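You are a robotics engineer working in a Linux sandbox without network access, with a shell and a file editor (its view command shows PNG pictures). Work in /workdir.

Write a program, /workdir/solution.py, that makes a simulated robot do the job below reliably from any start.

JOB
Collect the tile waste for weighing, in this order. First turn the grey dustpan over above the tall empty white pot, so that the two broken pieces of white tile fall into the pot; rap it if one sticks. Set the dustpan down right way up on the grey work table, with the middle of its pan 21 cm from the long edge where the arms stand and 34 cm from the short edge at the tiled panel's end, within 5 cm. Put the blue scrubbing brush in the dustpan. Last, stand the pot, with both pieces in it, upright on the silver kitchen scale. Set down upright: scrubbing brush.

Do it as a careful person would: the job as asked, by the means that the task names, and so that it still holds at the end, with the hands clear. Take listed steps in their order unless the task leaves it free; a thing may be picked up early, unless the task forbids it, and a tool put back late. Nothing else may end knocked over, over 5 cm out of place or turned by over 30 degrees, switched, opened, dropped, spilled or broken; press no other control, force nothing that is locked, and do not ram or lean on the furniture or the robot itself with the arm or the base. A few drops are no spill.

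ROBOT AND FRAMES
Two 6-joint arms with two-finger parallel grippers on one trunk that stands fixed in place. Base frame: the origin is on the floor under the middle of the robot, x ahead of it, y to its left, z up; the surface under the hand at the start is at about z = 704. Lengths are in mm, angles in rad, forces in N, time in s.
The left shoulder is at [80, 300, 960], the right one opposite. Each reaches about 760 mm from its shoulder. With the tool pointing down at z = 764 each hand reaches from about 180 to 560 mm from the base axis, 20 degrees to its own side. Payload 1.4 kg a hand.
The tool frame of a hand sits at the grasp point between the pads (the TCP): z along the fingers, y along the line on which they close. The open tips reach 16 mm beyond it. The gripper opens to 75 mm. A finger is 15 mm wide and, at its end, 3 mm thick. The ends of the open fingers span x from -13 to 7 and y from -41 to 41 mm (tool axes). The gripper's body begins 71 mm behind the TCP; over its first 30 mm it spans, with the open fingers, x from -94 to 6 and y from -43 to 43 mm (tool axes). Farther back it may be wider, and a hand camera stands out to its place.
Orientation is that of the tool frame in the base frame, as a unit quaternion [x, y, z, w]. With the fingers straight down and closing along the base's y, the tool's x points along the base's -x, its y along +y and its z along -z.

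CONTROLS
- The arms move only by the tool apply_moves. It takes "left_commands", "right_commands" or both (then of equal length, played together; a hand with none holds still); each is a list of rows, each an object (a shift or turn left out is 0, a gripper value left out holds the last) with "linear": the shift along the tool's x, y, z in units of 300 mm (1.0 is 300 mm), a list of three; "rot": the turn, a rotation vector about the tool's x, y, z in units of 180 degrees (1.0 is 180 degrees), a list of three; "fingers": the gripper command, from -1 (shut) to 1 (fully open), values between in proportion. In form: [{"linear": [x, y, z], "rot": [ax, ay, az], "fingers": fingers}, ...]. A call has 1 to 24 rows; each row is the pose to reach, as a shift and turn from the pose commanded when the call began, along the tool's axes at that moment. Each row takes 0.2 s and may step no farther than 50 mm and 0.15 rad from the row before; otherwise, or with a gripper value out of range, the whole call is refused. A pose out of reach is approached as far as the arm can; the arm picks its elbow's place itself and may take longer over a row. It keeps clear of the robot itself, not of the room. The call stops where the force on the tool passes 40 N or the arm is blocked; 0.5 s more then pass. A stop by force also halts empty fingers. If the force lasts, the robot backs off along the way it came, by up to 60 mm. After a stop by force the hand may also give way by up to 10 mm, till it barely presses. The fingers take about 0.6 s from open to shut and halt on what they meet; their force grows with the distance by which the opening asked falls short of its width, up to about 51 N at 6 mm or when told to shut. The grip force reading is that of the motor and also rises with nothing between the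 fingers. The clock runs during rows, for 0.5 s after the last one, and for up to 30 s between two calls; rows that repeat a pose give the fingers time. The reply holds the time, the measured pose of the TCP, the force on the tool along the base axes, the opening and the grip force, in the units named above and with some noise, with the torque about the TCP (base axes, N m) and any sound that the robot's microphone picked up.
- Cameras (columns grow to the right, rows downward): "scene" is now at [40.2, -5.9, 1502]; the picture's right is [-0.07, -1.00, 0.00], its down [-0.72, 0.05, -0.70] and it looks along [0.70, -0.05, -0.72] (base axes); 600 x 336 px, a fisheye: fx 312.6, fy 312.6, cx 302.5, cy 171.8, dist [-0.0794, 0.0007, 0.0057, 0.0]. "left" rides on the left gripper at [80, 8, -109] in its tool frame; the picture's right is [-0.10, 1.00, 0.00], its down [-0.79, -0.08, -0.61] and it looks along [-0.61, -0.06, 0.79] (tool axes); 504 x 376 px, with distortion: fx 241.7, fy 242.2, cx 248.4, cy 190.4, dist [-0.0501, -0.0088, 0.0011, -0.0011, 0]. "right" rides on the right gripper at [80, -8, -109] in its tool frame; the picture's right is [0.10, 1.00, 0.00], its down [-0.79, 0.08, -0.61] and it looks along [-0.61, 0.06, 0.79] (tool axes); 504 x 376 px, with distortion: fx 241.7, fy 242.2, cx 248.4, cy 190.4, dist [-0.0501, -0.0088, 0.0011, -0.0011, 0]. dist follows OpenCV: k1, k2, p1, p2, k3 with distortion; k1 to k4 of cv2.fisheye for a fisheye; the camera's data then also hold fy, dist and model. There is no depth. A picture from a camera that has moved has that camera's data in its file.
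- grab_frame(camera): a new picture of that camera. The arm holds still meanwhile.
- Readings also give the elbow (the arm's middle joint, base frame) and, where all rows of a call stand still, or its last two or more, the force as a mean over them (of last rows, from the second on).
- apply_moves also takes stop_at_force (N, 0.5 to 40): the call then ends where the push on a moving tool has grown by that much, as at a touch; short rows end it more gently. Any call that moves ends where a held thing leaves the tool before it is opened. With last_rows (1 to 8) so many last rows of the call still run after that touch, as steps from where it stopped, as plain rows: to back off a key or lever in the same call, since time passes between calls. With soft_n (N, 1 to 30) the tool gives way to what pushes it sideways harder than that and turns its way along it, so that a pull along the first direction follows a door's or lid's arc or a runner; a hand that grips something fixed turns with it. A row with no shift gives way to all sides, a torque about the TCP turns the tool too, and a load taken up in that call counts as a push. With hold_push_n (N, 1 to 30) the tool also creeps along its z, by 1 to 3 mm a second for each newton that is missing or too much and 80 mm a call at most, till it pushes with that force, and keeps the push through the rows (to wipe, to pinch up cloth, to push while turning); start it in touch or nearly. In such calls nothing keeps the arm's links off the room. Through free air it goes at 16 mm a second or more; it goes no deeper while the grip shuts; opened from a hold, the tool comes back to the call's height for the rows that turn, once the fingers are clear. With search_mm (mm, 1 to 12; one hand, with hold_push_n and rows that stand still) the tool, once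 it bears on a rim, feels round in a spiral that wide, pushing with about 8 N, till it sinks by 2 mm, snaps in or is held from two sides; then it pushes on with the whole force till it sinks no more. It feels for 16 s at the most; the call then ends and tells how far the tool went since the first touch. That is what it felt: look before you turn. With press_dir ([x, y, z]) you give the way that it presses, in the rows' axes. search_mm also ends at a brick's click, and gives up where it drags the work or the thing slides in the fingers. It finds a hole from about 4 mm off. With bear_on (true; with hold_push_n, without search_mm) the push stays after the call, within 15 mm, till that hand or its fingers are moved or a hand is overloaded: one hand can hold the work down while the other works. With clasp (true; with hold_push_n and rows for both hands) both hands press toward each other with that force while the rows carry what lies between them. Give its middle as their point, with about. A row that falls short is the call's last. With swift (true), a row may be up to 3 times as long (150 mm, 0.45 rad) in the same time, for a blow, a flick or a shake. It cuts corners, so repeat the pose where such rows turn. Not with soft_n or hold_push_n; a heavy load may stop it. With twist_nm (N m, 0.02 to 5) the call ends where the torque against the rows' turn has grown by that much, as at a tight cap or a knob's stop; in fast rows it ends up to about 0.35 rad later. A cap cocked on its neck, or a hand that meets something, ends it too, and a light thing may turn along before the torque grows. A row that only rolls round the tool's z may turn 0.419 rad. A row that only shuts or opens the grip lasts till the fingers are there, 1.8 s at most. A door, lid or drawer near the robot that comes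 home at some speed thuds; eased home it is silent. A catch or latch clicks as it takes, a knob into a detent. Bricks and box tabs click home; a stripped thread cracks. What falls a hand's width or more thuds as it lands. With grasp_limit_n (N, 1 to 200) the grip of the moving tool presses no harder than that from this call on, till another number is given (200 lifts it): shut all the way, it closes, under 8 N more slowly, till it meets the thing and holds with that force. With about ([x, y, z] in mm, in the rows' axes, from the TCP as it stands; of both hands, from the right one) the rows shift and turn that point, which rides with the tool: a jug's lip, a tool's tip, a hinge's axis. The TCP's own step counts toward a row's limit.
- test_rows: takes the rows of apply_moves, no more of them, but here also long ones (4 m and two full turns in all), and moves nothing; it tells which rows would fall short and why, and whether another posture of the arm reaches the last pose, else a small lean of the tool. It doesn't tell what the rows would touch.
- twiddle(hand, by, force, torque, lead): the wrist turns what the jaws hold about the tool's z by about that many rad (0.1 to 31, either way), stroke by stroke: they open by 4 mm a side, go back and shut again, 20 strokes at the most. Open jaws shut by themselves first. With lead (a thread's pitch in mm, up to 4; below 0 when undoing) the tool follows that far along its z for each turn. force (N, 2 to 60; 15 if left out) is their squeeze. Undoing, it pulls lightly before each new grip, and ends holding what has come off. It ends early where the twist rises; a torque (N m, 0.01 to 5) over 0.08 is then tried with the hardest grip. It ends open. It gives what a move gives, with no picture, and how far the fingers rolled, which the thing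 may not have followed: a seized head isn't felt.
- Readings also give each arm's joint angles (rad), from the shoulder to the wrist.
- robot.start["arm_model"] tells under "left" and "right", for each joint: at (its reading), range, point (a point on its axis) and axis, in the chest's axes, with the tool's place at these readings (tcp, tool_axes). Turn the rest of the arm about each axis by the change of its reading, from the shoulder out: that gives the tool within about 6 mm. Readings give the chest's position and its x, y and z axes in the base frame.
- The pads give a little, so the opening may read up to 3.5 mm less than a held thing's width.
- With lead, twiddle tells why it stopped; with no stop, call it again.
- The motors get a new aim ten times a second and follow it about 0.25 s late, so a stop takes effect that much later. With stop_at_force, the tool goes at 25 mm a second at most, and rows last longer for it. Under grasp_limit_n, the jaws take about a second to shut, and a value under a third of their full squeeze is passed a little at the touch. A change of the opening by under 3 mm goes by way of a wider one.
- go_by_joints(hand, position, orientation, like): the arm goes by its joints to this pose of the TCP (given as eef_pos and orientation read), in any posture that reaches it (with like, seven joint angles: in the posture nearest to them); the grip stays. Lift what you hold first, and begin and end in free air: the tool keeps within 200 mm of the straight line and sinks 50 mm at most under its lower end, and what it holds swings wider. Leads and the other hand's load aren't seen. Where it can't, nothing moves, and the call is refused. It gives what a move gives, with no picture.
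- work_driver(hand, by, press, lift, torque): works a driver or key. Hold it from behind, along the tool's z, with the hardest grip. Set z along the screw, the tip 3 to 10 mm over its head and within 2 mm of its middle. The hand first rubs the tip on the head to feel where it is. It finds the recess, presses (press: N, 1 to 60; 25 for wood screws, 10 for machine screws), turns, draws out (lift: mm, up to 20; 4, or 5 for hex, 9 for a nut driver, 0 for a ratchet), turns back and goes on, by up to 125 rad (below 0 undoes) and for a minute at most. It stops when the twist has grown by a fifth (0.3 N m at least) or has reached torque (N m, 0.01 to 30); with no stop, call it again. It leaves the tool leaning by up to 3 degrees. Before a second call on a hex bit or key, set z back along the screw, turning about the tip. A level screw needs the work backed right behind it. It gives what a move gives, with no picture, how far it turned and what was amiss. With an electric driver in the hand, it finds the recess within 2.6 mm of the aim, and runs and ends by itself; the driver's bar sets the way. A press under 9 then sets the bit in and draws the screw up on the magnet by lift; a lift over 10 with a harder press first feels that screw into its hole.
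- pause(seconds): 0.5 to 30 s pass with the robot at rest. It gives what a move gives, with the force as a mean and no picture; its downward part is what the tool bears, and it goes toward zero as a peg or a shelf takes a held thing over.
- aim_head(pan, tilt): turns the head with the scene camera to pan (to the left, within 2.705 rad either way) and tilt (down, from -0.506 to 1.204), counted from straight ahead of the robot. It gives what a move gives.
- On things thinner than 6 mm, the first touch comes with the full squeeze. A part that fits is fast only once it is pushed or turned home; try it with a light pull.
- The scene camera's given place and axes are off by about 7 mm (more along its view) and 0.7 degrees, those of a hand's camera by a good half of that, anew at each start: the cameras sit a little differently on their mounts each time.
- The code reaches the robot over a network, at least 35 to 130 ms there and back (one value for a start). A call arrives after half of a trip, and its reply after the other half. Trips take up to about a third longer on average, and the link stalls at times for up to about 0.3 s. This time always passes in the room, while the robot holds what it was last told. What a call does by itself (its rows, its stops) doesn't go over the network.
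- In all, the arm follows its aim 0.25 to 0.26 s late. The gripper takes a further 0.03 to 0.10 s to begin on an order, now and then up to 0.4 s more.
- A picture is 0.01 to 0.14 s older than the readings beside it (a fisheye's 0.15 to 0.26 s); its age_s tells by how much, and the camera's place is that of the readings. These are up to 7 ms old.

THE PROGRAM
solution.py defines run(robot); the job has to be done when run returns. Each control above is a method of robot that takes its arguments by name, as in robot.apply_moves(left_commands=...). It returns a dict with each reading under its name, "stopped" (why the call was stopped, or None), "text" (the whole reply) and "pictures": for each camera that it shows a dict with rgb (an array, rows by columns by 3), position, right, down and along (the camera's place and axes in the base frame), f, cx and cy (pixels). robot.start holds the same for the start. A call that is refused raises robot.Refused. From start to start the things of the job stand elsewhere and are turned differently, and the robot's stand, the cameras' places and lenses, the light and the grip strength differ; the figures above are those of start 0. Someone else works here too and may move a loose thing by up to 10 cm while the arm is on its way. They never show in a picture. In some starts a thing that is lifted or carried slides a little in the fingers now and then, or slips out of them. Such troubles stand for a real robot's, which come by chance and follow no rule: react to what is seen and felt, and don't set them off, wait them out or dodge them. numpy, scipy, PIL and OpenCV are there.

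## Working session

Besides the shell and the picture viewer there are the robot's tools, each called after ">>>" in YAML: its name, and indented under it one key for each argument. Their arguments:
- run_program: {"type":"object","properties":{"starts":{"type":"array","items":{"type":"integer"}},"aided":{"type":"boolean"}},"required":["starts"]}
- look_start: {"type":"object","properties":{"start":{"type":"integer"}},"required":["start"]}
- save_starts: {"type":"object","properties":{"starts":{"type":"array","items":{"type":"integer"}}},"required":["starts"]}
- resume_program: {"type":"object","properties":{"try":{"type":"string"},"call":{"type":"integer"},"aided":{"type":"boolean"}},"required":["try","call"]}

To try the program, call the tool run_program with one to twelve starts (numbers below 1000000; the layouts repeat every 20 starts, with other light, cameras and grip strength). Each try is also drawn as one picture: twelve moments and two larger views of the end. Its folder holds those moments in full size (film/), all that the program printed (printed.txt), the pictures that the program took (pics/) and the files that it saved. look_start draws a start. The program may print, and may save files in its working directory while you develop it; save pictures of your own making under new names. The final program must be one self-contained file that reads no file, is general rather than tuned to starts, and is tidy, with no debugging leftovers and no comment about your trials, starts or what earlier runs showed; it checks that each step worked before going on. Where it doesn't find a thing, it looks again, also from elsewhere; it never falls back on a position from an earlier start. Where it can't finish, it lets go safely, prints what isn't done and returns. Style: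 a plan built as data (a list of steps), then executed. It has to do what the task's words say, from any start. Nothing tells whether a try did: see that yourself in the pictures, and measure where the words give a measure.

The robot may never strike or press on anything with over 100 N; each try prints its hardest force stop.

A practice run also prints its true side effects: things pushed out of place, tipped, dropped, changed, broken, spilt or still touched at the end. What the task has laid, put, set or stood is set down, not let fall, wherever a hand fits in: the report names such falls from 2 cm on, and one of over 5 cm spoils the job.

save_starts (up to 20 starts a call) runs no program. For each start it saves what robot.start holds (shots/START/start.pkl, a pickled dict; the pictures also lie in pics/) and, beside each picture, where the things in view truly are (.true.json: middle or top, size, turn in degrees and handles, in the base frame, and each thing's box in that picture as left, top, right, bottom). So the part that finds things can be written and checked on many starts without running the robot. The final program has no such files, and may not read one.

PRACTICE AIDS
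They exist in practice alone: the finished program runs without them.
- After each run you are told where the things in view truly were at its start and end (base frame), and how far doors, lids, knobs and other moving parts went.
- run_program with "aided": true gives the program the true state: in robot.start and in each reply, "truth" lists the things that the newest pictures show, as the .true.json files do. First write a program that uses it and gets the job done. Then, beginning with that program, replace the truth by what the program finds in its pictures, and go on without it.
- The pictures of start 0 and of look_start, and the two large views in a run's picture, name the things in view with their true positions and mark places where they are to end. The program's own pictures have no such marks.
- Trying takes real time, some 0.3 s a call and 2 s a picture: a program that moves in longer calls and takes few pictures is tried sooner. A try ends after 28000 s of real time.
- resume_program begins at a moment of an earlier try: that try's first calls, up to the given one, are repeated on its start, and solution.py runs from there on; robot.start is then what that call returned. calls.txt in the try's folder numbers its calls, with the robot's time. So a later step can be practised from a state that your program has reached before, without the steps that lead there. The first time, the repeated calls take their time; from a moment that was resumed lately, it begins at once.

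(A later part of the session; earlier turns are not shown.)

```bash
cd /workdir; cat p3_vision.py
```

```text
# ---------------------------------------------------------------- seeing

CELL = 2.0


class View:
    """One picture with its camera, and the triangles of whatever is known to stand in its way."""

    def __init__(self, picture, blockers=()):
        axes = Rotation.from_matrix(np.c_[picture["right"], picture["down"], picture["along"]])
        self.eye, self.axes = np.array(picture["position"], float), axes.as_matrix()
        self.focal = np.array([picture["f"], picture.get("fy", picture["f"])])
        self.centre = np.array([picture["cx"], picture["cy"]])
        self.dist, self.fisheye = np.array(picture["dist"], float), picture["model"] == "fisheye"
        self.blockers = np.reshape(blockers, (-1, 3, 3))
        self.rgb = np.asarray(picture["rgb"], np.float32)
        red, green, blue = np.moveaxis(100 * np.log(cv2.GaussianBlur(self.rgb, (0, 0), 0.7) + 12), 2, 0)
        self.tones = np.dstack([(red + green + blue) / 3, red - green, blue - green])
        self.blueness = np.clip(np.minimum(blue - green, blue - red - 10), 0, 60)[..., None]

    def project(self, points):
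        x, y, z = np.moveaxis((points - self.eye) @ self.axes, -1, 0)
        k = self.dist
        if self.fisheye:
            r = np.hypot(x, y) + 1e-9
            angle = np.arctan2(r, z)
            gain = angle * np.polyval(np.r_[k[::-1], 1], angle ** 2) / r
            u, v = x * gain, y * gain
        else:
            x, y = x / np.maximum(z, 1e-3), y / np.maximum(z, 1e-3)
            r2 = np.minimum(x * x + y * y, 3.0)
            gain = np.polyval([k[4], k[1], k[0], 1], r2)
            u = x * gain + 2 * k[2] * x * y + k[3] * (r2 + 2 * x * x)
            v = y * gain + 2 * k[3] * x * y + k[2] * (r2 + 2 * y * y)
        return np.stack([u, v], -1) * self.focal + self.centre

    def shows(self, points):
        pixels = self.project(points)
        inside = ((pixels > 2) & (pixels < np.array(self.rgb.shape[1::-1]) - 3)).all(-1)
        return inside & ~hidden(self.eye, points, self.blockers, 0)

    def share(self, shape, pose):
        """How much of the shape's edges would be in sight there; 0 if too little to go by."""
        seen = self.shows(place(pose, shape.edges(place(inv(pose), self.eye), 12)[0]))
        return seen.mean() * (seen.sum() >= 16)

    def behind(self, shape, pose):
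        """The same picture, with one more thing in the way."""
        view = copy.copy(self)
        view.blockers = np.concatenate([self.blockers, place(pose, shape.walls)])
        return view

    def sample(self, image, pixels):
        pixels = pixels.astype(np.float32)
        out = cv2.remap(image, pixels[..., 0], pixels[..., 1], cv2.INTER_LINEAR, borderMode=cv2.BORDER_REPLICATE)
        return out.reshape(pixels.shape[:2] + (-1,))

    def slopes(self, shape):
        image = self.blueness if shape.blue else self.tones
        return [cv2.Sobel(image, cv2.CV_32F, *order, scale=1 / 8) for order in ((1, 0), (0, 1))]


def edge_strength(slope_u, slope_v, normal, sign):
    """How much like an edge with this normal and sign the picture is, in percent a pixel."""
    across = slope_u * normal[..., :1] + slope_v * normal[..., 1:]
    lengthwise = slope_u * normal[..., 1:] - slope_v * normal[..., :1]
    strength = np.where(sign == 0, norm(across, axis=-1), sign * across[..., 0])
    return np.maximum(strength - 0.7 * norm(lengthwise, axis=-1), 0)


def merit(strength, shape):
    return strength ** 2 / (strength ** 2 + (4.0 if shape.blue else 1.5) ** 2)


def left_of(directions):
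    """Normals to the left of directions in a picture, whose rows run downward."""
    return unit(directions[..., ::-1] * (1, -1))


def candidates(view, shape, xs, ys, yaws, count=4):
    """The likeliest poses of a thing that stands on the table, by trying all places and turns."""
    cell, pad, bins = 4, 60 if shape is not SHAPES["table"] else 240, 24
    rows, cols = (np.arange(lo - pad * cell, hi + pad * cell, cell) for lo, hi in (xs, ys))
    size = len(rows) - 2 * pad, len(cols) - 2 * pad
    grid = np.stack(np.meshgrid(rows, cols, [TABLE_Z], indexing="ij"), -1)[:, :, 0]
    slopes, levels, maps = view.slopes(shape), {}, {}

    def response(level, heading, sign):
        if level not in levels:
            pixels = view.project(grid + (0, 0, level))
            levels[level] = [view.sample(s, pixels) for s in slopes] + list(np.gradient(pixels, axis=(0, 1)))
        if (level, heading, sign) not in maps:
            slope_u, slope_v, by_x, by_y = levels[level]
            angle = 2 * np.pi * heading / bins
            normal = left_of(by_x * np.cos(angle) + by_y * np.sin(angle))
            score = merit(edge_strength(slope_u, slope_v, normal, sign), shape).astype(np.float32)
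            maps[level, heading, sign] = cv2.blur(cv2.dilate(score, np.ones((3, 3))), (3, 3))
        return maps[level, heading, sign]

    best, best_yaw = np.zeros(size), np.zeros(size)
    for yaw in yaws:
        pose = on_table(np.mean(xs), np.mean(ys), yaw)
        points, tangents, signs = shape.edges(place(inv(pose), view.eye), 14)
        level = np.abs(tangents[:, 2]) < 0.5
        points, tangents = place(turn(yaw), points[level]), place(turn(yaw), tangents[level])
        total = np.zeros(size, np.float32)
        for (x, y, z), tangent, sign in zip(points, tangents, signs[level]):
            heading = round(np.arctan2(tangent[1], tangent[0]) / (2 * np.pi) * bins) % (bins if sign else bins // 2)
            i, j = pad + round(x / cell), pad + round(y / cell)
            total += response(15 * round(z / 15), heading, sign)[i:i + size[0], j:j + size[1]]
        total /= len(points)
        best_yaw[total > best] = yaw
        best = np.maximum(best, total)
    peaks = np.argwhere(best == cv2.dilate(best, np.ones((7, 7))))
    peaks = peaks[np.argsort(-best[tuple(peaks.T)])[:count]]
    return [on_table(rows[i + pad], cols[j + pad], best_yaw[i, j]) for i, j in peaks]


def doubt(pose, mm=(0, 0, 0), degrees=(0, 0, 0), pivot=None):
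    """The covariance of a pose that may be off by so much, turning about the pivot."""
    lever = np.zeros(3) if pivot is None else pose[:3, 3] - pivot
    moves = np.diag(np.r_[np.broadcast_to(mm, 3), np.radians(np.broadcast_to(degrees, 3))])
    moves[3:, :3] = np.cross(moves[3:, 3:], lever)
    return moves.T @ moves


def fit(view, shape, guess, covariance):
    """The pose near the guess at which the shape's edges lie best on the picture's, and how well (0 to 1)."""
    rng = np.random.default_rng(0)
    root = np.linalg.cholesky(covariance + doubt(guess, 0.1, 0.02))
    slopes, state, quality = view.slopes(shape), np.zeros(6), 0.0
    for spread in (1.0, 0.35, 0.12):
        pose = twisted(guess, root @ state)
        step = np.clip(norm(view.eye - pose[:3, 3]) / 60, 4, 7)
        local, tangents, signs = shape.edges(place(inv(pose), view.eye), step)
        seen = view.shows(place(pose, local))
        if seen.sum() < 20:
            return pose, 0.0
        local, tangents, signs = local[seen], tangents[seen], signs[seen]
        pixels = view.project(place(pose, local))
        normals = left_of(view.project(place(pose, local + tangents)) - pixels)
        nudged = [view.project(place(twisted(guess, root @ (state + 0.01 * e)), local)) for e in np.eye(6)]
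        jacobian = np.array([((p - pixels) * normals).sum(1) / 0.01 for p in nudged])

        reach = np.clip(3 * spread * norm(jacobian, axis=0).max(), 5, 70)
        offsets = np.arange(-reach, reach, 0.5)
        strip = pixels[:, None] + offsets[:, None] * normals[:, None]
        runs = [np.mean([view.sample(s, strip + k * left_of(normals)[:, None]) for k in (-1.5, 0, 1.5)], 0) for s in slopes]
        strength = edge_strength(*runs, normals[:, None], signs[:, None]).astype(np.float32)
        ridges = merit(strength, shape) * (strength >= cv2.dilate(strength, np.ones((1, 5))))
        tops = np.argsort(-ridges, axis=1)[:, :10]
        heights, gaps = np.take_along_axis(ridges, tops, 1)[..., None], (offsets - offsets[tops][..., None]) ** 2

        crowd = spread * rng.standard_normal((1500, 6)) * 1.2
        for _ in range(9):
            blur = np.maximum(0.3 * (crowd @ jacobian).std(0), 1.0)[:, None, None]
            profiles = (heights * np.exp(-gaps / (2 * blur ** 2))).max(1)
            index = np.clip(np.rint((crowd @ jacobian + reach) * 2), 0, len(offsets) - 1).astype(int)
            match = profiles[np.arange(len(local)), index].mean(1)
            order = np.argsort(-(match - 0.006 * ((state + crowd) ** 2).sum(1)))[:75]
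            elite, quality = crowd[order], match[order[0]]
            a, b, c = elite[rng.integers(len(elite), size=(3, 900))]
            crowd = np.r_[elite, a + 0.6 * (b - c)]
        state = state + elite[:10].mean(0)
    return twisted(guess, root @ state), quality


def floor_tones(view, floor, xs, ys):
    """Points a tile's thickness over a flat floor, in its frame, and how light and how warm each looks (NaN if hidden)."""
    grid = np.stack(np.meshgrid(np.arange(*xs, CELL), np.arange(*ys, CELL), [9], indexing="ij"), -1)[:, :, 0]
    points = place(floor, grid)
    clear = cv2.erode(np.array([view.shows(row) for row in points], np.uint8), np.ones((5, 5))) > 0
    if not clear.any():
        raise Mishap("the view is blocked")
    light, red, blue = np.where(clear, np.moveaxis(view.sample(view.tones, view.project(points)), 2, 0), np.nan)
    return grid, light - np.nanpercentile(light, 70), red - blue - np.nanmedian(red - blue)


def patches(grid, marked, least):
    """The marked patches of at least so many square mm."""
    count, labels = cv2.connectedComponents(cv2.morphologyEx(np.uint8(marked), cv2.MORPH_OPEN, np.ones((7, 7))))
    return [patch for patch in (grid[labels == k] for k in range(1, count)) if len(patch) * CELL ** 2 > least]


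def pieces_in(view, pan):
    """The middles of the pieces in the pan, in its frame, the foremost first; they are white on top, brown beneath."""
    grid, light, warmth = floor_tones(view.behind(SHAPES["dustpan"], pan), pan, (-72, 128), (-116, 117))
    found = patches(grid, (light > 13) | (warmth > 25), 700)
    return [patch.mean(0) for patch in sorted(found, key=lambda patch: -patch[:, 0].max())]


def new_pieces_on(table, before, after):
    """The white or brown patches that have turned up on the table between two views."""
    (grid, old, _), (_, light, warmth) = (floor_tones(view, table, (10, 480), (-900, -10)) for view in (before, after))
    white, brown = light - np.fmax(old, 0) > 12, (light - np.fmin(old, 0) < -20) & (warmth > 12)
    return patches(grid, white | brown, 1500)
```

```bash
cd /workdir; cat p4_arms.py
```

```text
# ---------------------------------------------------------------- the arms

DOWN = turn(0, 180)
JOINT_LOW = np.array([-2.58, -1.536, 0.24, -1.536, -1.536, -2.059])
JOINT_HIGH = np.array([2.58, 2.059, 3.054, 1.536, 1.536, 2.059])


class Mishap(Exception):
    """Something went wrong that a new look and a new try may mend."""


def from_shoulder(hand, position):
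    return position[:3] - (60, 300 * SIDE[hand], 960)


def bearing(hand, pose):
    x, y, _ = from_shoulder(hand, pose[:3, 3])
    return np.degrees(np.arctan2(y, x))


def ease(hand, pose):
    """How far the joints stay from their limits (rad), or the arm from its full length (dm); below 0 if out of reach."""
    upper, fore, wrist = 264.0, 252.2, 74.0
    x, y, z = from_shoulder(hand, place(pose, (-43.5, 0, -166.6)))
    swing = np.arctan2(y, x)
    tool_x, _, tool_z = (turn(-np.degrees(swing)) @ pose)[:3, :3].T
    dip = np.arctan2(tool_z[0], tool_z[2]) % (2 * np.pi)
    out, up = np.hypot(x, y) - 20 - wrist * np.sin(dip), z - wrist * np.cos(dip)
    stretch = (out ** 2 + up ** 2 - upper ** 2 - fore ** 2) / (2 * upper * fore)
    slack = (upper + fore - np.hypot(out, up)) / 100
    if abs(stretch) > 1:
        return min(slack, 0)
    bend = np.arccos(stretch)
    lift = np.arctan2(out, up) - np.arctan2(fore * np.sin(bend), upper + fore * stretch)
    unrolled = np.array([np.cos(dip), 0, -np.sin(dip)])
    roll = np.arctan2(np.cross(unrolled, tool_x) @ tool_z, unrolled @ tool_x)
    joints = np.array([swing, lift, bend + 0.24, dip - lift - bend - 0.24, np.arcsin(tool_z[1]), roll])
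    return min(slack, *(joints - JOINT_LOW), *(JOINT_HIGH - joints))


class Arm:
    """One arm. Its joints are soft, so every move is counted from where the tool is read to be.

    While it holds a load, `grasp` is the tool's pose in the load's frame, and `bias` the twist
    from where the scene camera has the tool to where the readings have it.
    """

    def __init__(self, robot, hand, readings):
        self.robot, self.hand, self.readings = robot, hand, readings
        self.load, self.grasp, self.bias = None, np.eye(4), np.zeros(6)

    @property
    def tool(self):
        rotation = Rotation.from_quat(self.readings[self.hand + "_orientation"]).as_matrix()
        return frame(self.readings[self.hand + "_eef_pos"], rotation)

    @property
    def opening(self):
        return self.readings[self.hand + "_gripper_width"]

    @property
    def load_pose(self):
        return twisted(self.tool, -self.bias) @ inv(self.grasp)

    def walls(self):
        """Triangles around the arm and its hand, a little oversize."""
        inner = self.opening / 2 - 4
        fingers = [np.r_[box([-15, 10], [s * inner, s * (inner + 11)], [20]),
                         box([-94, 12], [s * inner, s * (inner + 33)], [-71])] for s in (1, -1)]
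        hand = [place(self.tool, part) for part in fingers + [box([-96, 12], [-52, 52], [-68, -200])]]
        shoulder, elbow = np.array([80, 300 * SIDE[self.hand], 960]), np.array(self.readings[self.hand + "_elbow"])
        wrist, block = place(self.tool, (-43.5, 0, -200)), box(*[(-48, 48)] * 3)
        limbs = [np.r_[a + block, b + block] for a, b in ((shoulder, elbow), (elbow, wrist))]
        return np.concatenate([shell(part) for part in hand + limbs])

    def send(self, rows, **options):
        """Play the rows; returns how many of them are done with."""
        try:
            reply = self.robot.apply_moves(**{self.hand + "_commands": rows}, **options)
        except self.robot.Refused as refusal:
            raise Mishap(f"a move was refused ({refusal})")
        self.readings.update(reply)
        if self.load and self.opening < THINGS[self.load].widths[0]:
            name, self.load = self.load, None
            raise Mishap(f"the {name} left the fingers")
        if reply["stopped"]:
            if "left the tool" not in reply["stopped"]:
                raise Mishap(f"the {self.hand} arm was stopped: {reply['stopped']}")
            return 1
        short = re.search(r"as far as the arm can: rows? (\d+)", reply["text"])
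        return int(short.group(1)) if short else len(rows)

    def move(self, *poses, mm=30.0, degrees=6.0, retries=3, **options):
        """Go through the poses, by at most so many mm and degrees a row."""
        path = route([self.tool, *poses], mm, degrees)
        while len(path) > 1:
            twists = [twist_between(np.eye(4), inv(path[0]) @ pose) for pose in path[1:25]]
            done = self.send([{"linear": list(t[:3] / 300), "rot": list(t[3:] / np.pi)} for t in twists], **options)
            path = path[done:]
            if done < len(twists):
                ahead = [pose for pose in path[1:] if ease(self.hand, pose) > 0.1]
                if ahead and not retries:
                    raise Mishap(f"the {self.hand} arm cannot follow its way")
                return ahead and self.move(*ahead, mm=mm, degrees=degrees, retries=retries - 1, **options)

    def settle(self, pose, mm=2.5, degrees=1.2, tries=3):
        """Take out what the tool still trails the pose."""
        for _ in range(tries):
            if np.all(np.less(apart(self.tool, pose), (mm, degrees))):
                return
            self.move(pose, mm=15, degrees=3.5)

    def fingers(self, opening):
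        self.send([{"fingers": opening / 37.5 - 1}] * 2)

    def rap(self):
        """A few sharp strokes, to jolt loose what sticks to the load."""
        stroke = self.tool[:3, :3].T @ (-0.08, 0, 0.04)
        self.send([{"linear": list(stroke * k)} for k in (1, 0, 0) * 3], swift=True)

    def tool_for(self, load_pose):
        return twisted(load_pose @ self.grasp, self.bias)

    def carry(self, *load_poses, **pace):
        self.move(*map(self.tool_for, load_poses), **pace)

    def set_down(self, load_pose):
        """Lower the load until the tool sinks no more, let go and draw the fingers out."""
        self.carry(shift(z=-5) @ load_pose, mm=10, degrees=3)
        for _ in range(6):
            before = self.tool
            self.move(shift(z=-9) @ before, mm=9)
            if before[2, 3] - self.tool[2, 3] < 3:
                break
        thing, self.load = THINGS[self.load], None
        self.fingers(thing.opening)
        self.move(shift(z=thing.clearance) @ self.tool, mm=20)

    def gateway(self):
        return shift(340, 430 * SIDE[self.hand], 950) @ turn(25 * SIDE[self.hand], -30) @ DOWN

    def look_out(self):
        """Hold the hand's camera high over its half of the table."""
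        self.move(self.gateway(), shift(320, 210 * SIDE[self.hand], 1040) @ turn(0, -12) @ DOWN, mm=45, degrees=8)

    def park(self):
        """Rise and swing aside, out of the scene camera's view of the table."""
        aside = shift(230, 580 * SIDE[self.hand], 980) @ turn(60 * SIDE[self.hand], -30) @ DOWN
        if apart(self.tool, aside)[0] > 60:
            rise = shift(z=np.clip(900 - self.tool[2, 3], 0, None)) @ self.tool
            self.move(rise, self.gateway(), aside, mm=45, degrees=8)
```

```bash
cd /workdir; cat p5_job.py
```

```text
# ---------------------------------------------------------------- the work place

@dataclass
class Thing:
    xs: tuple                 # where on the table to look for it
    ys: tuple
    yaws: range
    sure: float               # the least quality of a true fit in the scene camera
    sure_near: float = 0.0    # and in a hand's camera
    widths: tuple = ()        # what the fingers read when they hold it
    opening: float = 0.0      # of the fingers, on the way to it and from it
    clearance: float = 0.0    # the rise that takes the fingers clear of it
    alike: tuple = ()         # turns after which it looks much the same from afar


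THINGS = {
    "table": Thing((160, 440), (380, 700), range(-20, 21, 2), 0.6),
    "dustpan": Thing((330, 720), (-250, 480), range(-180, 180, 6), 0.58, 0.6, (1.2, 7), 44, 65),
    "brush": Thing((240, 720), (-100, 640), range(-180, 180, 10), 0.36, 0.4, (12, 34), 66, 60, (180,)),
    "pot": Thing((300, 720), (-620, 300), range(1), 0.4, 0.42, (1.5, 9), 48, 75),
    "scale": Thing((260, 680), (-620, 100), range(-90, 90, 6), 0.55),
}
HEAD_AIM = {"pan": 0.0, "tilt": 1.1}


class Places(dict):
    """The poses of the things that have been found, as the scene camera has them."""

    def __missing__(self, name):
        raise Mishap(f"the {name} is not to be seen")


class Job:
    """The robot and what it has found out."""

    def __init__(self, robot):
        self.robot, self.readings = robot, dict(robot.aim_head(**HEAD_AIM))
        self.left, self.right = self.arms = [Arm(robot, hand, self.readings) for hand in SIDE]
        self.poses, self.eye_error, self.table_views = Places(), None, []
        self.pieces, self.turns, self.emptied, self.pot_brought = [], 0, False, False

    def look(self, camera):
        picture = self.robot.grab_frame(camera=camera)["pictures"][camera]
        view = View(picture, np.concatenate([arm.walls() for arm in self.arms]))
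        if camera == "scene":
            view.eye[2] -= self.eye_error or 0
        return view

    def find(self, view, name):
        """The pose of a thing anywhere on the table, or None."""
        thing, shape, fits = THINGS[name], SHAPES[name], []
        guesses = candidates(view, shape, thing.xs, thing.ys, thing.yaws)
        guesses += [guesses[0] @ turn(yaw) for yaw in thing.alike]
        if name in self.poses:
            guesses.append(self.poses[name])
        for guess in guesses:
            covariance = doubt(guess, (6, 6, 2), (0.4, 0.4, 3)) + (0 if view.fisheye else doubt(guess, 12, 3, view.eye))
            pose, quality = fit(view, shape, guess, covariance)
            fits.append((quality * min(1, view.share(shape, pose) / 0.45), pose))
        quality, pose = max(fits, key=lambda f: f[0])
        return upright(pose) if quality > (thing.sure if view.fisheye else 0.58) else None

    def search(self, name):
        """Look for a thing from elsewhere: with the head turned, then with each hand's camera."""
        for pan in (0.4, -0.4):
            self.robot.aim_head(pan=pan, tilt=0.85)
            pose = self.find(self.look("scene"), name)
            self.robot.aim_head(**HEAD_AIM)
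            if pose is not None:
                return pose
        for arm in self.arms if THINGS[name].sure_near else ():
            arm.look_out()
            pose = self.find(self.look(arm.hand), name)
            arm.park()
            if pose is not None:
                return on_table(*pose[:2, 3], yaw_of(pose))
        return None

    def survey(self):
        """Swing both arms aside and find everything anew."""
        self.right.park()
        self.left.park()
        view = self.look("scene")
        if self.eye_error is None:
            pan = self.find(view, "dustpan")
            if pan is not None:
                self.eye_error = fit(view, SHAPES["dustpan"], pan, doubt(pan, 12, (0.6, 0.6, 2)))[0][2, 3] - TABLE_Z
                view.eye[2] -= self.eye_error
        bare = view
        for name in THINGS:
            if name == "table" and name in self.poses:
                continue
            pose = self.find(bare if name == "scale" else view, name)
            pose = self.search(name) if pose is None else pose
            if pose is None:
                self.poses.pop(name, None)
            else:
                self.poses[name], bare = pose, bare.behind(SHAPES[name], pose)
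        self.table_views[1:] = [bare]
        return view

    def review(self):
        """See how the job stands."""
        if self.left.load == "dustpan":
            view, pan = self.sight_load(self.left), self.left.load_pose
        else:
            view, pan = self.survey(), self.poses["dustpan"]
        if not self.emptied:
            self.pieces = pieces_in(view, pan)
            self.emptied = self.turns > 0 and not self.pieces

    def pick(self, arm, name, grasp, stations):
        """Close in through the stations, looking at each, and take hold; all poses are in the thing's frame."""
        thing, seen = THINGS[name], self.poses[name]
        arm.fingers(thing.opening)
        first = seen @ stations[0]
        arm.move(arm.gateway(), shift(z=max(0, 860 - first[2, 3])) @ first, mm=45, degrees=8)
        mm, degrees = (14, 14, 8), 3.0
        for station in stations + [grasp]:
            for _ in range(4):
                target = righted(seen, grasp) @ station
                arm.move(target, mm=20)
                arm.settle(target, tries=3 if station is grasp else 1)
                covariance = doubt(seen, mm, (0, 0, degrees)) + doubt(seen, 0, degrees, arm.tool[:3, 3])
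                pose = unspun(name, fit_near(self.look(arm.hand), name, seen, covariance), seen)
                off = apart(seen @ grasp, pose @ grasp)[0]
                seen, (mm, degrees) = pose, (5, 1.5) if station is stations[0] else (4, 0.8)
                if off < (5 if station is grasp else 25):
                    break
        arm.fingers(0)
        if not thing.widths[0] < arm.opening < thing.widths[1]:
            raise Mishap(f"the fingers missed the {name}")
        arm.load, arm.grasp = name, inv(righted(seen, grasp)) @ arm.tool
        arm.bias = twist_between(self.poses[name] @ arm.grasp, arm.tool)

    def sight_load(self, arm):
        """See with the scene camera where the load truly is."""
        view, shape, guess = self.look("scene"), SHAPES[arm.load], arm.load_pose
        if view.share(shape, guess) < 0.25:
            return view
        for mm, degrees in ((9, 3.5), (16, 9)):
            pose, quality = fit(view, shape, guess, doubt(guess, (mm, mm, 0.6 * mm), degrees, arm.tool[:3, 3]))
            if quality > THINGS[arm.load].sure:
                arm.bias = twist_between(unspun(arm.load, pose, guess) @ arm.grasp, arm.tool)
                return view
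        raise Mishap(f"the {arm.load} has shifted in the fingers")

    def aim(self, arm, target):
        """See where the load is, and whether the thing it is bound for still stands where it stood."""
        view = self.sight_load(arm).behind(SHAPES[arm.load], arm.load_pose)
        shape, guess = SHAPES[target], self.poses[target]
        if view.share(shape, guess) > 0.3:
            pose, quality = fit(view, shape, guess, doubt(guess, (8, 8, 1), (0.3, 0.3, 1)))
            if quality < THINGS[target].sure:
                pose = self.find(view, target)
            if pose is None or apart(pose, guess)[0] > 130:
                raise Mishap(f"the {target} is not where it was")
            self.poses[target] = upright(pose)

    def aim_near(self, arm, target):
        """See with the hand's camera how the load lies in the fingers, and where the thing beneath it is."""
        view, tool = self.look(arm.hand), arm.tool
        guess = tool @ inv(arm.grasp)
        load = fit_near(view, arm.load, guess, doubt(guess, 5, 4, tool[:3, 3]))
        guess = tool @ inv(twisted(tool, -arm.bias)) @ self.poses[target]
        pose = fit_near(view.behind(SHAPES[arm.load], load), target, guess, doubt(guess, (22, 22, 14), 4.5, tool[:3, 3]))
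        arm.grasp, arm.bias = inv(load) @ tool, twist_between(self.poses[target] @ inv(pose) @ tool, tool)

    def let_go(self):
        """Put back what the hands hold, and take them clear."""
        for arm in self.arms:
            if arm.load:
                home = self.poses[arm.load]
                height = np.clip(arm.load_pose[2, 3] - home[2, 3], 25, POT_HEIGHT + 70)
                arm.carry(shift(z=height) @ home, shift(z=25) @ home, mm=20, degrees=5)
                arm.set_down(home)
            elif arm.opening < 40:
                arm.fingers(45)
            arm.park()


def fit_near(view, name, guess, covariance):
    """A thing's pose by a hand's camera; if it fits but poorly, it may lean or lie the other way round."""
    pose, quality = fit(view, SHAPES[name], guess, covariance)
    wider = covariance + doubt(guess, 4, 10, place(guess, (0, 0, 40)))
    for yaw in (0, *THINGS[name].alike):
        if quality < 0.6:
            other, better = fit(view, SHAPES[name], guess @ turn(yaw), wider)
            if better > max(quality + 0.1, 0.55):
                pose, quality = other @ turn(-yaw), better
    if quality < THINGS[name].sure_near:
        raise Mishap(f"the {name} is not where it was")
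    return pose


def upright(pose):
    return shift(*pose[:3, 3]) @ turn(yaw_of(pose))


def righted(pose, grasp):
    """A thing that leans on something is taken as if it stood upright with the grasp at the same place."""
    if tilt_of(pose) < 12:
        return pose
    return shift(*((pose - upright(pose)) @ grasp)[:3, 3]) @ upright(pose)


def unspun(name, pose, guess):
    """The pot looks alike from all sides, so it keeps the turn it was given."""
    return pose @ turn(yaw_of(inv(pose) @ guess)) if name == "pot" else pose


# ---------------------------------------------------------------- the steps

PAN_GRASP = shift(-31, 121, 23) @ turn(0, -42) @ DOWN
PAN_STATIONS = [shift(-69, -61, 92) @ PAN_GRASP, shift(-14, 0, 57) @ PAN_GRASP]
POUR_RANGE = 590
SAG = 15


@dataclass
class Tip:
    """A pose of the dustpan over the pot."""
    angles: tuple             # yaw from the arm's bearing, pitch, roll
    height: float             # of the pan's lowest corner above the rim
    pace: float               # degrees a row on the way there
    sighted: bool = False     # checked by the scene camera before going on

    def pose(self, job, spout, lift=0):
        """With this point of the pan over the pot's middle, turned aside as far as the arm's reach demands."""
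        pot, (yaw, pitch, roll) = job.poses["pot"], self.angles
        options = []
        for aside in range(-16, 17, 4):
            for steeper in range(-9, 10, 3) if roll > 100 else [0]:
                pan = turn(bearing("left", pot) + yaw + aside, pitch + steeper, roll) @ inv(shift(*spout))
                low = place(pan, SHAPES["dustpan"].walls)[..., 2].min()
                pan = shift(*pot[:3, 3]) @ shift(z=POT_HEIGHT + self.height + lift - low) @ pan
                comfort = min(0.3, ease("left", shift(z=SAG) @ job.left.tool_for(pan)))
                options.append((comfort - 0.004 * abs(aside) - 0.008 * abs(steeper), pan))
        return max(options, key=lambda option: option[0])[1]


# What lies on the lip slides off as the pan tilts. What the lip's ridge holds back
# gathers at the right wall, and drops from there as the pan turns over.
TILT = [Tip((15, 1, 0), 38, 5, True), Tip((15, 12, 0), 28, 3, True), Tip((15, 30, 0), 16, 1.2), Tip((10, 12, 0), 35, 3)]
GATHER = [Tip((2, 10, 30), 40, 3), Tip((-6, 10, 52), 40, 3, True)]
TURN_OVER = [Tip((-12, 12, 72), 28, 3, True), Tip((-9, 15, 87), 22, 2.5, True), Tip((-4, 18, 96), 20, 1.5),
             Tip((0, 22, 103), 20, 1), Tip((3, 26, 110), 20, 1), Tip((6, 35, 118), 22, 2)]


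def pot_grasp(pot):
    """On the right side of the rim, deep and leaning like the wall; in the frame of a pot with no yaw."""
    return turn(bearing("right", pot) - 8) @ shift(0, -62, 94) @ turn(0, 0, 5) @ turn(0, -20) @ DOWN


def lift_pot(job, rise):
    start = job.poses["pot"] = shift(*job.poses["pot"][:3, 3])
    grasp = pot_grasp(start)
    job.pick(job.right, "pot", grasp, [shift(0, 25, 135) @ grasp, shift(z=75) @ grasp])
    job.right.carry(shift(z=rise + 10) @ start, mm=12)
    job.right.settle(job.right.tool_for(shift(z=rise) @ start), 6, 3, 1)


def pot_at(job, position):
    """The held pot's pose at this place, turned with the arm's bearing."""
    spot = shift(*position)
    return spot @ turn(bearing("right", spot) - bearing("right", job.poses["pot"]))


def pan_goal(job):
    """The pan's frame with the middle of the pan 210 mm from the long edge and 340 mm from the short one."""
    return job.poses["table"] @ shift(210, -340) @ shift(-10)


def gap(points, pose, xs, ys):
    """The distance of points from a rectangle in the pose's frame."""
    local = place(inv(pose), points)[..., :2]
    return norm(local - np.clip(local, (xs[0], ys[0]), (xs[1], ys[1])), axis=-1)


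def pan_gap(points, pan):
    return np.minimum(gap(points, pan, (-80, 133), (-122, 122)), gap(points, pan, (-209, -80), (-12, 12)))


def pour_distance(position):
    return norm(from_shoulder("left", position)[:2])


def bring_pot_near(job):
    arm, start = job.right, job.poses["pot"][:3, 3]
    spots = start + box(range(-160, 41, 5), range(-60, 161, 5), [0])
    ways = start + np.linspace(0.3, 1, 8)[:, None, None] * (spots - start)
    room = np.min([pan_gap(ways, job.poses["dustpan"]).min(0), pan_gap(spots, pan_goal(job)),
                   gap(spots, job.poses["scale"], (-110, 110), (-85, 85)),
                   place(inv(job.poses["table"]), spots)[:, 0] + 24], 0) - POT_RADIUS
    excess = np.array([max(0, pour_distance(s) - POUR_RANGE + 25) for s in spots])
    spot = spots[np.argmin(excess + 3 * np.maximum(0, 28 - room) + 0.1 * norm(spots - start, axis=1))]
    lift_pot(job, 20)
    spot = pot_at(job, spot)
    arm.carry(shift(z=20) @ spot, mm=20)
    job.sight_load(arm)
    arm.settle(arm.tool_for(shift(z=20) @ spot), 3, 2, 2)
    arm.set_down(spot)
    job.poses["pot"], job.pot_brought = spot, True


def pot_is_near(job):
    return job.emptied or pour_distance(job.poses["pot"][:3, 3]) < POUR_RANGE + 35 * job.pot_brought


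def lift_pan(job, height):
    arm = job.left
    job.pick(arm, "dustpan", PAN_GRASP, PAN_STATIONS)
    arm.move(shift(10, 0, 55) @ twisted(arm.tool, np.radians([0, 0, 0, -6, -3, 0])), mm=12)
    arm.carry(shift(z=height) @ job.poses["dustpan"], mm=25)


def tip_pan(job, tips, spout):
    arm = job.left
    for tip in tips:
        arm.carry(tip.pose(job, spout), degrees=tip.pace)
        if tip.sighted:
            job.aim(arm, "pot")
            arm.settle(arm.tool_for(tip.pose(job, spout)), 5, 2, 2)


def empty_pan(job):
    arm = job.left
    if not arm.load:
        lift_pan(job, POT_HEIGHT + 45)
    job.aim(arm, "pot")
    foremost = job.pieces[0] if job.pieces else (0, -36, 0)
    tip_pan(job, TILT, (168, foremost[1] - 4, 0))
    tip_pan(job, GATHER, (88, -122, 10))
    gathered = pieces_in(job.sight_load(arm), arm.load_pose)
    spout = (np.mean(gathered or [(63, 0, 0)], 0)[0] + 13, -122, 54)
    tip_pan(job, TURN_OVER, spout)
    if job.turns:
        arm.rap()
    job.turns += 1
    back = [tip.pose(job, spout, min(8 * k, 25)) for k, tip in enumerate((GATHER + TURN_OVER)[::-1])]
    arm.carry(*back[1:], TILT[0].pose(job, (150, -80, 0), 25), mm=35, degrees=6)


def pan_is_empty(job):
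    return job.emptied


def place_pan(job):
    arm, goal = job.left, pan_goal(job)
    if not arm.load:
        lift_pan(job, 40)
    arm.carry(shift(z=arm.load_pose[2, 3] - TABLE_Z) @ goal, mm=35, degrees=7)
    job.sight_load(arm)
    arm.carry(shift(z=30) @ goal, mm=20)
    job.sight_load(arm)
    arm.settle(arm.tool_for(shift(z=25) @ goal), 4, 2, 2)
    arm.set_down(goal)
    job.poses["dustpan"] = goal


def pan_is_placed(job):
    return job.emptied and not job.left.load and apart(job.poses["dustpan"], pan_goal(job))[0] < 28


def brush_way(brush, grasp, pan, spot):
    """Up, round the way the wrist can turn, and then low and endways over the level part of the pan's wall."""
    lifted, swing = shift(z=62) @ brush, yaw_of(spot @ grasp @ DOWN) - yaw_of(brush @ grasp @ DOWN)
    aside = (inv(pan) @ brush)[1, 3]
    crossing = [pan @ shift(-50, share * aside, 60) @ inv(pan) @ spot for share in (0.85, 0.15)]
    return [shift(z=16) @ lifted, lifted @ turn(swing / 2), lifted @ turn(swing), *crossing, shift(z=65) @ spot]


def best_brush_way(brush, pan):
    """The grasp and the place in the pan that the left arm finds easiest."""
    options = []
    for flip, lean, roll in product((0, 180), range(-30, 31, 15), range(-24, 25, 12)):
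        grasp = shift(-10, 0, 71) @ turn(flip, lean, roll) @ DOWN
        for across, skew in product((90, -90), range(-32, 33, 16)):
            spot = pan @ shift(6, 0, 3) @ turn(across + skew)
            way = [pose @ grasp for pose in brush_way(brush, grasp, pan, spot) + [spot]]
            comfort = min(0.3, *(ease("left", pose) for pose in route(way, 80, 25)))
            fuss = 0.002 * (abs(lean) + abs(skew)) + 0.005 * abs(roll) + 0.001 * apart(*way[:2])[1]
            options.append((comfort - fuss, grasp, spot))
    return max(options, key=lambda option: option[0])[1:]


def place_brush(job):
    arm, brush, pan = job.left, job.poses["brush"], job.poses["dustpan"]
    grasp, spot = best_brush_way(brush, pan)
    job.pick(arm, "brush", grasp, [shift(z=85) @ grasp, shift(z=45) @ grasp])
    way = brush_way(brush, grasp, pan, spot)
    arm.carry(way[0], mm=15)
    arm.carry(*way[1:], degrees=7)
    job.aim_near(arm, "dustpan")
    arm.settle(arm.tool_for(shift(z=65) @ spot), 4, 2, 2)
    arm.set_down(spot)
    job.poses["brush"] = spot


def brush_is_in_pan(job):
    ends = place(job.poses["brush"], [(-75, 0, 0), (75, 0, 0)])
    return gap(ends, job.poses["dustpan"], (-75, 95), (-118, 118)).max() == 0


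def scale_middle(job):
    return place(job.poses["scale"], (18, 0, SCALE_HEIGHT))


def weigh_pot(job):
    arm = job.right
    lift_pot(job, 45)
    job.aim(arm, "scale")
    arm.carry(shift(z=30) @ pot_at(job, scale_middle(job)), mm=20)
    job.aim(arm, "scale")
    spot = pot_at(job, scale_middle(job))
    arm.settle(arm.tool_for(shift(z=30) @ spot), 3, 2, 2)
    arm.set_down(spot)
    job.poses["pot"] = spot


def pot_is_on_scale(job):
    return norm((job.poses["pot"][:3, 3] - scale_middle(job))[:2]) < 28


@dataclass(frozen=True)
class Step:
    title: str
    do: Callable
    is_done: Callable


PLAN = [
    Step("bring the pot within the left arm's range", bring_pot_near, pot_is_near),
    Step("turn the dustpan over above the pot", empty_pan, pan_is_empty),
    Step("set the dustpan down at its place", place_pan, pan_is_placed),
    Step("put the brush in the dustpan", place_brush, brush_is_in_pan),
    Step("stand the pot on the scale", weigh_pot, pot_is_on_scale),
]
TRIES = 8


def run(robot):
    """After every step and every mishap, look again and take the first step that is not done or was broken off."""
    job, to_do, begun, troubled, tries = Job(robot), list(PLAN), None, False, Counter()
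    while to_do and tries[to_do[0]] < TRIES:
        try:
            if troubled:
                job.let_go()
            job.review()
            to_do, troubled = list(PLAN), False
            while to_do and to_do[0] is not begun and to_do[0].is_done(job):
                to_do.pop(0)
            if to_do:
                begun = to_do[0]
                begun.do(job)
                begun = None
        except Mishap as mishap:
            print(f"Trouble: {mishap}.")
            troubled = True
        tries.update(to_do[:1])
    if to_do:
        with suppress(Mishap):
            job.let_go()
        print("Not done:", "; ".join(step.title for step in to_do))
    elif new_pieces_on(job.poses["table"], *job.table_views):
        print("Not done: a piece of tile lies on the table, not in the pot")
    else:
        print("Done.")
```

```bash
cd /workdir; cat harness.py; echo ------; cat dev.py; echo ------; cat chk.py; echo ------; cat exp2.py; echo -----; cat x26.py; echo ----; cat ed.py; ls runs | tail -30
```

```text
# ---- development harness
import pickle as _pk, sys as _sys, builtins as _b
np.set_printoptions(precision=1, suppress=True, linewidth=200)
_L = []; _K = {}; _J = [None]; _aim = {}
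def _say(*a): _b.print(re.sub(r'(?<=\S) +', ' ', re.sub(r'\.(?=[ \]])', '', ' '.join(map(str, a)))).replace('[ ', '['), file=open('full.txt', 'a'))
def print(*a): _say('PRINT', *a); _b.print(*a)
def _who():
    f, out = _sys._getframe(2), []
    while f:
        n = f.f_code.co_name
        if n == '_run': break
        if n[0] not in '_<' and n not in ('send', 'run', 'look'): out.append(n)
        f = f.f_back
    return '/'.join(out[::-1][-4:]) if 'run' else ''
def _note(r):
    t = r.get('truth') or []
    if isinstance(t, dict): t = t['things']
    out = {}
    for x in t:
        n = x['name'] + (' top' if 'top' in x else '')
        if n == 'broken tile piece': n = 'tri' if x['size'][0] > 80 else 'quad'
        out[n] = x
    _K.update(out); return out
from scipy.optimize import least_squares as _lsq
def _pan6(t, guess):
    d = t['dustpan']; c = np.array(d['centre']); h = np.array(d['handles'][0]); top = t.get('dustpan top'); k = np.array([1, 1, 1, .01, .01, .01])
    def res(x):
        T = twisted(guess, x * k)
        r = [place(T, (-38, 0, 32)) - c, place(T, (-156, 0, 49)) - h, [2 * (tilt_of(T) - d['tilt'])], x[3:] * .02]
        if top: r.append(place(T, (0, 0, 5)) - top['top'])
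        return np.concatenate(r)
    return twisted(guess, _lsq(res, np.full(6, .01)).x * k)
def _pourlog(t, r):
    if 'dustpan' not in t or _J[0] is None or _J[0].left.load != 'dustpan': return
    H = frame(r['left_eef_pos'], Rotation.from_quat(r['left_orientation']).as_matrix())
    T = _pan6(t, H @ inv(_J[0].left.grasp)); rim = np.array(_K['mixing pot']['centre']) + (0, 0, 65); e = Rotation.from_matrix(T[:3, :3]).as_euler('ZYX', degrees=True)
    Y = turn(-e[0])
    _say('      TRUE pan', e, 'corner', place(Y, place(T, (133, -122, 1)) - rim).round(), *[f"{n} in pan {place(inv(T), t[n]['centre']).round()} pot {place(Y, t[n]['centre'] - rim).round()}" for n in ('tri', 'quad') if n in t])
_init = Job.__init__
def _i(s, *a): _J[0] = s; _init(s, *a)
Job.__init__ = _i
class _Spy:
    def __init__(s, robot): s._r = robot; s.start = robot.start; s.Refused = robot.Refused; s.read = dict(robot.start); _note(robot.start)
    def __getattr__(s, n):
        def _call(**kw):
            r = getattr(s._r, n)(**kw); t = _note(r)
            if n == 'grab_frame':
                c = kw['camera']
                _L.append(dict(cam=c, pic=r['pictures'][c], truth=t, tag=_who(), fits=[], r={k: v for k, v in s.read.items() if k not in ('pictures', 'truth', 'arm_model')}))
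                _say('  PIC', len(_L) - 1, c, _who(), ' | '.join(f"{k[-6:]} {np.array(t[k]['centre'])} t{t[k].get('tilt')}" for k in ('dustpan', 'mixing pot', 'scrubbing brush', 'tri', 'quad') if k in t))
            else:
                s.read.update(r)
                if n == 'apply_moves':
                    h = 'left' if 'left_commands' in kw else 'right'; rows = kw[h + '_commands']
                    R = Rotation.from_quat(r[h + '_orientation']) * Rotation.from_euler('y', 180, degrees=True)
                    H = frame(r[h + '_eef_pos'], Rotation.from_quat(r[h + '_orientation']).as_matrix()); m = re.search(r"arm can: rows? (\d+)", r['text']); row = rows[int(m.group(1)) - 1 if m else -1]
                    _aim[h] = H if r['stopped'] or h not in _aim else _aim[h] @ frame(np.array(row.get('linear', [0] * 3)) * 300, Rotation.from_rotvec(np.array(row.get('rot', [0] * 3)) * np.pi).as_matrix())
                    lag = twist_between(H, _aim[h]) * np.r_[1, 1, 1, 57.3, 57.3, 57.3]
                    extra = [l for l in r['text'].split('\n') if any(w in l for w in ('sound', 'hear', 'short', 'reach'))]
                    _say(f"{r['time_s']:6.1f}", h[0], _who(), len(rows), np.array(r[h + '_eef_pos']), R.as_euler('ZYX', degrees=True), 'w', r[h + '_gripper_width'], 'F', np.array(r[h + '_wrist_force']).round(), 'lag', lag.round(), 'ease %.2f %.2f' % (ease(h, H), ease(h, _aim[h])), r['stopped'] or '', *extra)
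                    if 'empty_pan' in _who() or 'tip_pan' in _who(): _pourlog(t, r)
            return r
        return _call
_fit = fit
def fit(view, shape, guess, covariance):
    T, q = _fit(view, shape, guess, covariance)
    n = [k for k in SHAPES if SHAPES[k] is shape][0]
    _L[-1]['fits'].append((n, guess, covariance, T, q)); _L[-1]['eye'] = view.eye.copy(); _L[-1]['blockers'] = view.blockers
    if 'find' not in _who(): _say('    fit', n, 'q %.2f sh %.2f' % (q, view.share(shape, T)), T[:3, 3], Rotation.from_matrix(T[:3, :3]).as_euler('ZYX', degrees=True), 'moved', (T - guess)[:3, 3], '%.1f' % apart(T, guess)[1])
    return T, q
_find = Job.find
def _f(s, view, name, *a, **k):
    T = _find(s, view, name, *a, **k)
    _say('    find', name, None if T is None else (T[:3, 3], round(yaw_of(T))), sorted([round(float(f[4]), 2) for f in _L[-1]['fits'] if f[0] == name])[::-1][:5]); return T
Job.find = _f
_pin = pieces_in
def pieces_in(view, pan):
    p = _pin(view, pan); _L[-1]['pan'] = pan; _say('    pieces', np.array(p).round().tolist()); return p
_run = run
def run(robot):
    try: _run(_Spy(robot))
    finally: _pk.dump(_L, open('log.pkl', 'wb'))
------
exec(''.join(open(f).read() for f in ('p1_geometry.py','p2_models.py','p3_vision.py','p4_arms.py','p5_job.py')))
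from data import logs
import time
np.set_printoptions(precision=1,suppress=True,linewidth=200)
def tool(r,h): return frame(r[h+'_eef_pos'],Rotation.from_quat(r[h+'_orientation']).as_matrix())
def view_of(e):
    return View(e['pic'],np.concatenate([Arm(None,h,e['r']).walls() for h in SIDE]))
def true_pose(e,n):
    t=e['known']
    if n=='dustpan': d=t['dustpan']; return on_table(*d['centre'][:2],d['yaw'])@shift(38)
    if n=='pot': return on_table(*t['mixing pot']['centre'][:2])
    if n=='brush': d=t['scrubbing brush']; return on_table(*d['centre'][:2],d['yaw'])
    if n=='scale': d=t['kitchen scale pan top']; return on_table(*d['top'][:2],d['yaw']+90)@shift(-18)
    if n=='table': d=t['work table front strip top']['top']; return on_table(d[0]-140,d[1]+610)
def draw(v,items,scale=1,crop=None,flip=False,walls=False):
    im=cv2.resize(v.rgb[:,:,::-1].astype('u1'),None,fx=scale,fy=scale,interpolation=cv2.INTER_CUBIC)
    if walls:
        for t in v.blockers:
            for a,b in((0,1),(1,2),(2,0)):
                P=np.linspace(t[a],t[b],20); P=P[(P-v.eye)@v.axes[:,2]>10]
                for u in (v.project(P)+.5)*scale: cv2.circle(im,tuple(np.clip(u,-9,9999).astype(int)),0,(0,255,255),-1)
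    for n,T,col in items:
        p=place(T,SHAPES[n].edges(place(inv(T),v.eye),5 if v.fisheye else 3)[0]); p=p[v.shows(p)]
        for u in (v.project(p)+.5)*scale: cv2.circle(im,tuple(u.astype(int)),1,col,-1)
    if crop: im=im[int(crop[1]*scale):int(crop[3]*scale),int(crop[0]*scale):int(crop[2]*scale)]
    return np.ascontiguousarray(im[::-1,::-1] if flip else im)
def sheet(ims,cols,out='pics/a.png'):
    ims=list(ims)
    while len(ims)%cols: ims.append(ims[0]*0)
    cv2.imwrite(out,np.vstack([np.hstack(ims[i:i+cols]) for i in range(0,len(ims),cols)]))
from scipy.optimize import least_squares
def pan6(t,guess):
    d=t['dustpan']; c=np.array(d['centre']); h=np.array(d['handles'][0]); top=t.get('dustpan top')
    def res(x):
        T=twisted(guess,x*[1,1,1,.01,.01,.01])
        r=[place(T,(-38,0,32))-c,place(T,(-156,0,49))-h,[2*(tilt_of(T)-d['tilt'])],x[3:]*.02]
        if top: r.append(place(T,(0,0,5))-top['top'])
        return np.concatenate(r)
    return twisted(guess,least_squares(res,np.full(6,.01)).x*[1,1,1,.01,.01,.01])
DOWN=turn(0,180)
------
import pickle,glob,sys,re,numpy as np
np.set_printoptions(precision=0,suppress=True)
for r in sorted(sum([glob.glob('runs/'+p+'*') for p in sys.argv[1:]],[])):
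    try: L=pickle.load(open(r+'/log.pkl','rb'))
    except Exception as e: print(r,'no log'); continue
    K={};P={}
    for e in L:
        K.update(e['truth'])
        for n in('tri','quad'):
            if n in e['truth'] and 'mixing pot' in K: P[n]=np.array(K[n]['centre'])-K['mixing pot']['centre']
    txt=open(r+'/full.txt').read()
    tr=[l[6:].replace('Trouble: the ','') for l in txt.split('\n') if l.startswith('PRINT')]
    lows={n:min([float(m) for m in re.findall(r'fit %s q (\S+)'%n,txt)] or [9]) for n in('dustpan','pot','brush','scale')}
    s=r[5:]
    if K:
        g=np.array(K['work table front strip top']['top'])+(70,270,5)
        inp={n:('in' if np.hypot(*p[:2])<60 and p[2]<20 else str(p)) for n,p in P.items()}
        s+=f" {inp.get('tri')} {inp.get('quad')} pan{(K['dustpan top']['top']-g)[:2]} br{np.array(K['scrubbing brush']['centre'])-K['dustpan top']['top']}t{K['scrubbing brush'].get('tilt')} pot{np.array(K['mixing pot']['centre'])-K['kitchen scale pan top']['top']}"
    print(s,'q',*lows.values(),'reach',txt.count('out of reach'),'|',*tr)
------

# forced troubles: blind scene camera for some finds, slip of the brush at the wall, a rap
_mode = [None]; _cnt = Counter()
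_find2 = Job.find
def _blind(s, view, name):
    if _mode[0] == 'blind':
        _cnt[name] += 1
        lim = {'table': 1, 'scale': 2}.get(name, 99)
        if view.fisheye and _cnt[name] <= lim and 'survey' in _who() + _sys._getframe(2).f_code.co_name + _sys._getframe(1).f_code.co_name and len(s.table_views) == 0 and not (name == 'dustpan' and _cnt[name] == 1): return None
    return _find2(s, view, name)
Job.find = _blind
_carry = Arm.carry
def _c(arm, *poses, **k):
    if _mode[0] == 'slip' and arm.load == 'brush' and len(poses) == 5 and _cnt['slip'] < 1:
        _cnt['slip'] += 1; pan = _J[0].poses['dustpan']; off = _rng[0].uniform(-60, 70)
        path = route(list(poses[2:4]), 5, 3)
        end = min(path, key=lambda p: abs(place(inv(pan), p[:3, 3])[1] - 122 - off))
        _carry(arm, *poses[:3], end, **k); print('forced slip', round(off), (place(inv(pan), end[:3, 3])).round())
        arm.load = None; arm.send([{"fingers": arm.opening / 37.5 - .5}] * 2); raise Mishap('the brush left the fingers')
    return _carry(arm, *poses, **k)
Arm.carry = _c
_rng = [None]; _run2 = _run
def _run(robot):
    _rng[0] = np.random.default_rng(int(abs(robot.start['left_eef_pos'][0] * 1000)))
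    _mode[0] = MODE
    _run2(robot)
-----
from dev import *
def brush6(b):
    c=np.array(b['centre']); h=np.array(b['handles'][0])
    best=None
    for roll in(1,-1):
        g=shift(*c)@turn(b['yaw'],0,roll*b['tilt'])@shift(z=-42); k=np.array([1,1,1,.01,.01,.01])
        def res(x):
            T=twisted(g,x*k); return np.r_[place(T,(0,0,42))-c,place(T,(-10,0,76))-h,tilt_of(T)-b['tilt'],(yaw_of(T)-b['yaw']+180)%360-180]
        r=least_squares(res,np.full(6,.01))
        if best is None or r.cost<best[0]: best=(r.cost,twisted(g,r.x*k))
    return best[1]
if __name__=='__main__':
    ims=[];seen=set()
    for e in logs(['029*','031*','032_start170']):
        b=e['truth'].get('scrubbing brush')
        key=e['id'].split(':')[0]
        if b and b['tilt']>50 and e['cam']=='scene' and key not in seen:
            seen.add(key); v=view_of(e); u=v.project(np.array(b['centre'],float)); u=np.maximum(u,50).round()
            T=brush6(b)
            im=draw(v,[],3.5,(u[0]-50,u[1]-50,u[0]+50,u[1]+50)); cv2.putText(im,e['id'],(5,15),0,.5,(0,255,0)); ims.append(im)
    sheet(ims,4)
----
def sub(f, a, b):
    s = open(f).read(); assert s.count(a) == 1, (f, a, s.count(a)); open(f, 'w').write(s.replace(a, b))
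def cut(f, a, b, new):
    s = open(f).read(); i = s.index(a); j = s.index(b, i + 1) if b else len(s); open(f, 'w').write(s[:i] + new + s[j:])
032_start163
032_start164
032_start165
032_start166
032_start167
032_start168
032_start169
032_start170
032_start171
033_start160
033_start161
033_start163
033_start166
034_start166
035_start166
036_start160
036_start162
036_start166
037_start180
037_start181
037_start182
037_start183
037_start184
037_start185
037_start186
037_start187
037_start188
037_start189
037_start190
037_start191
```

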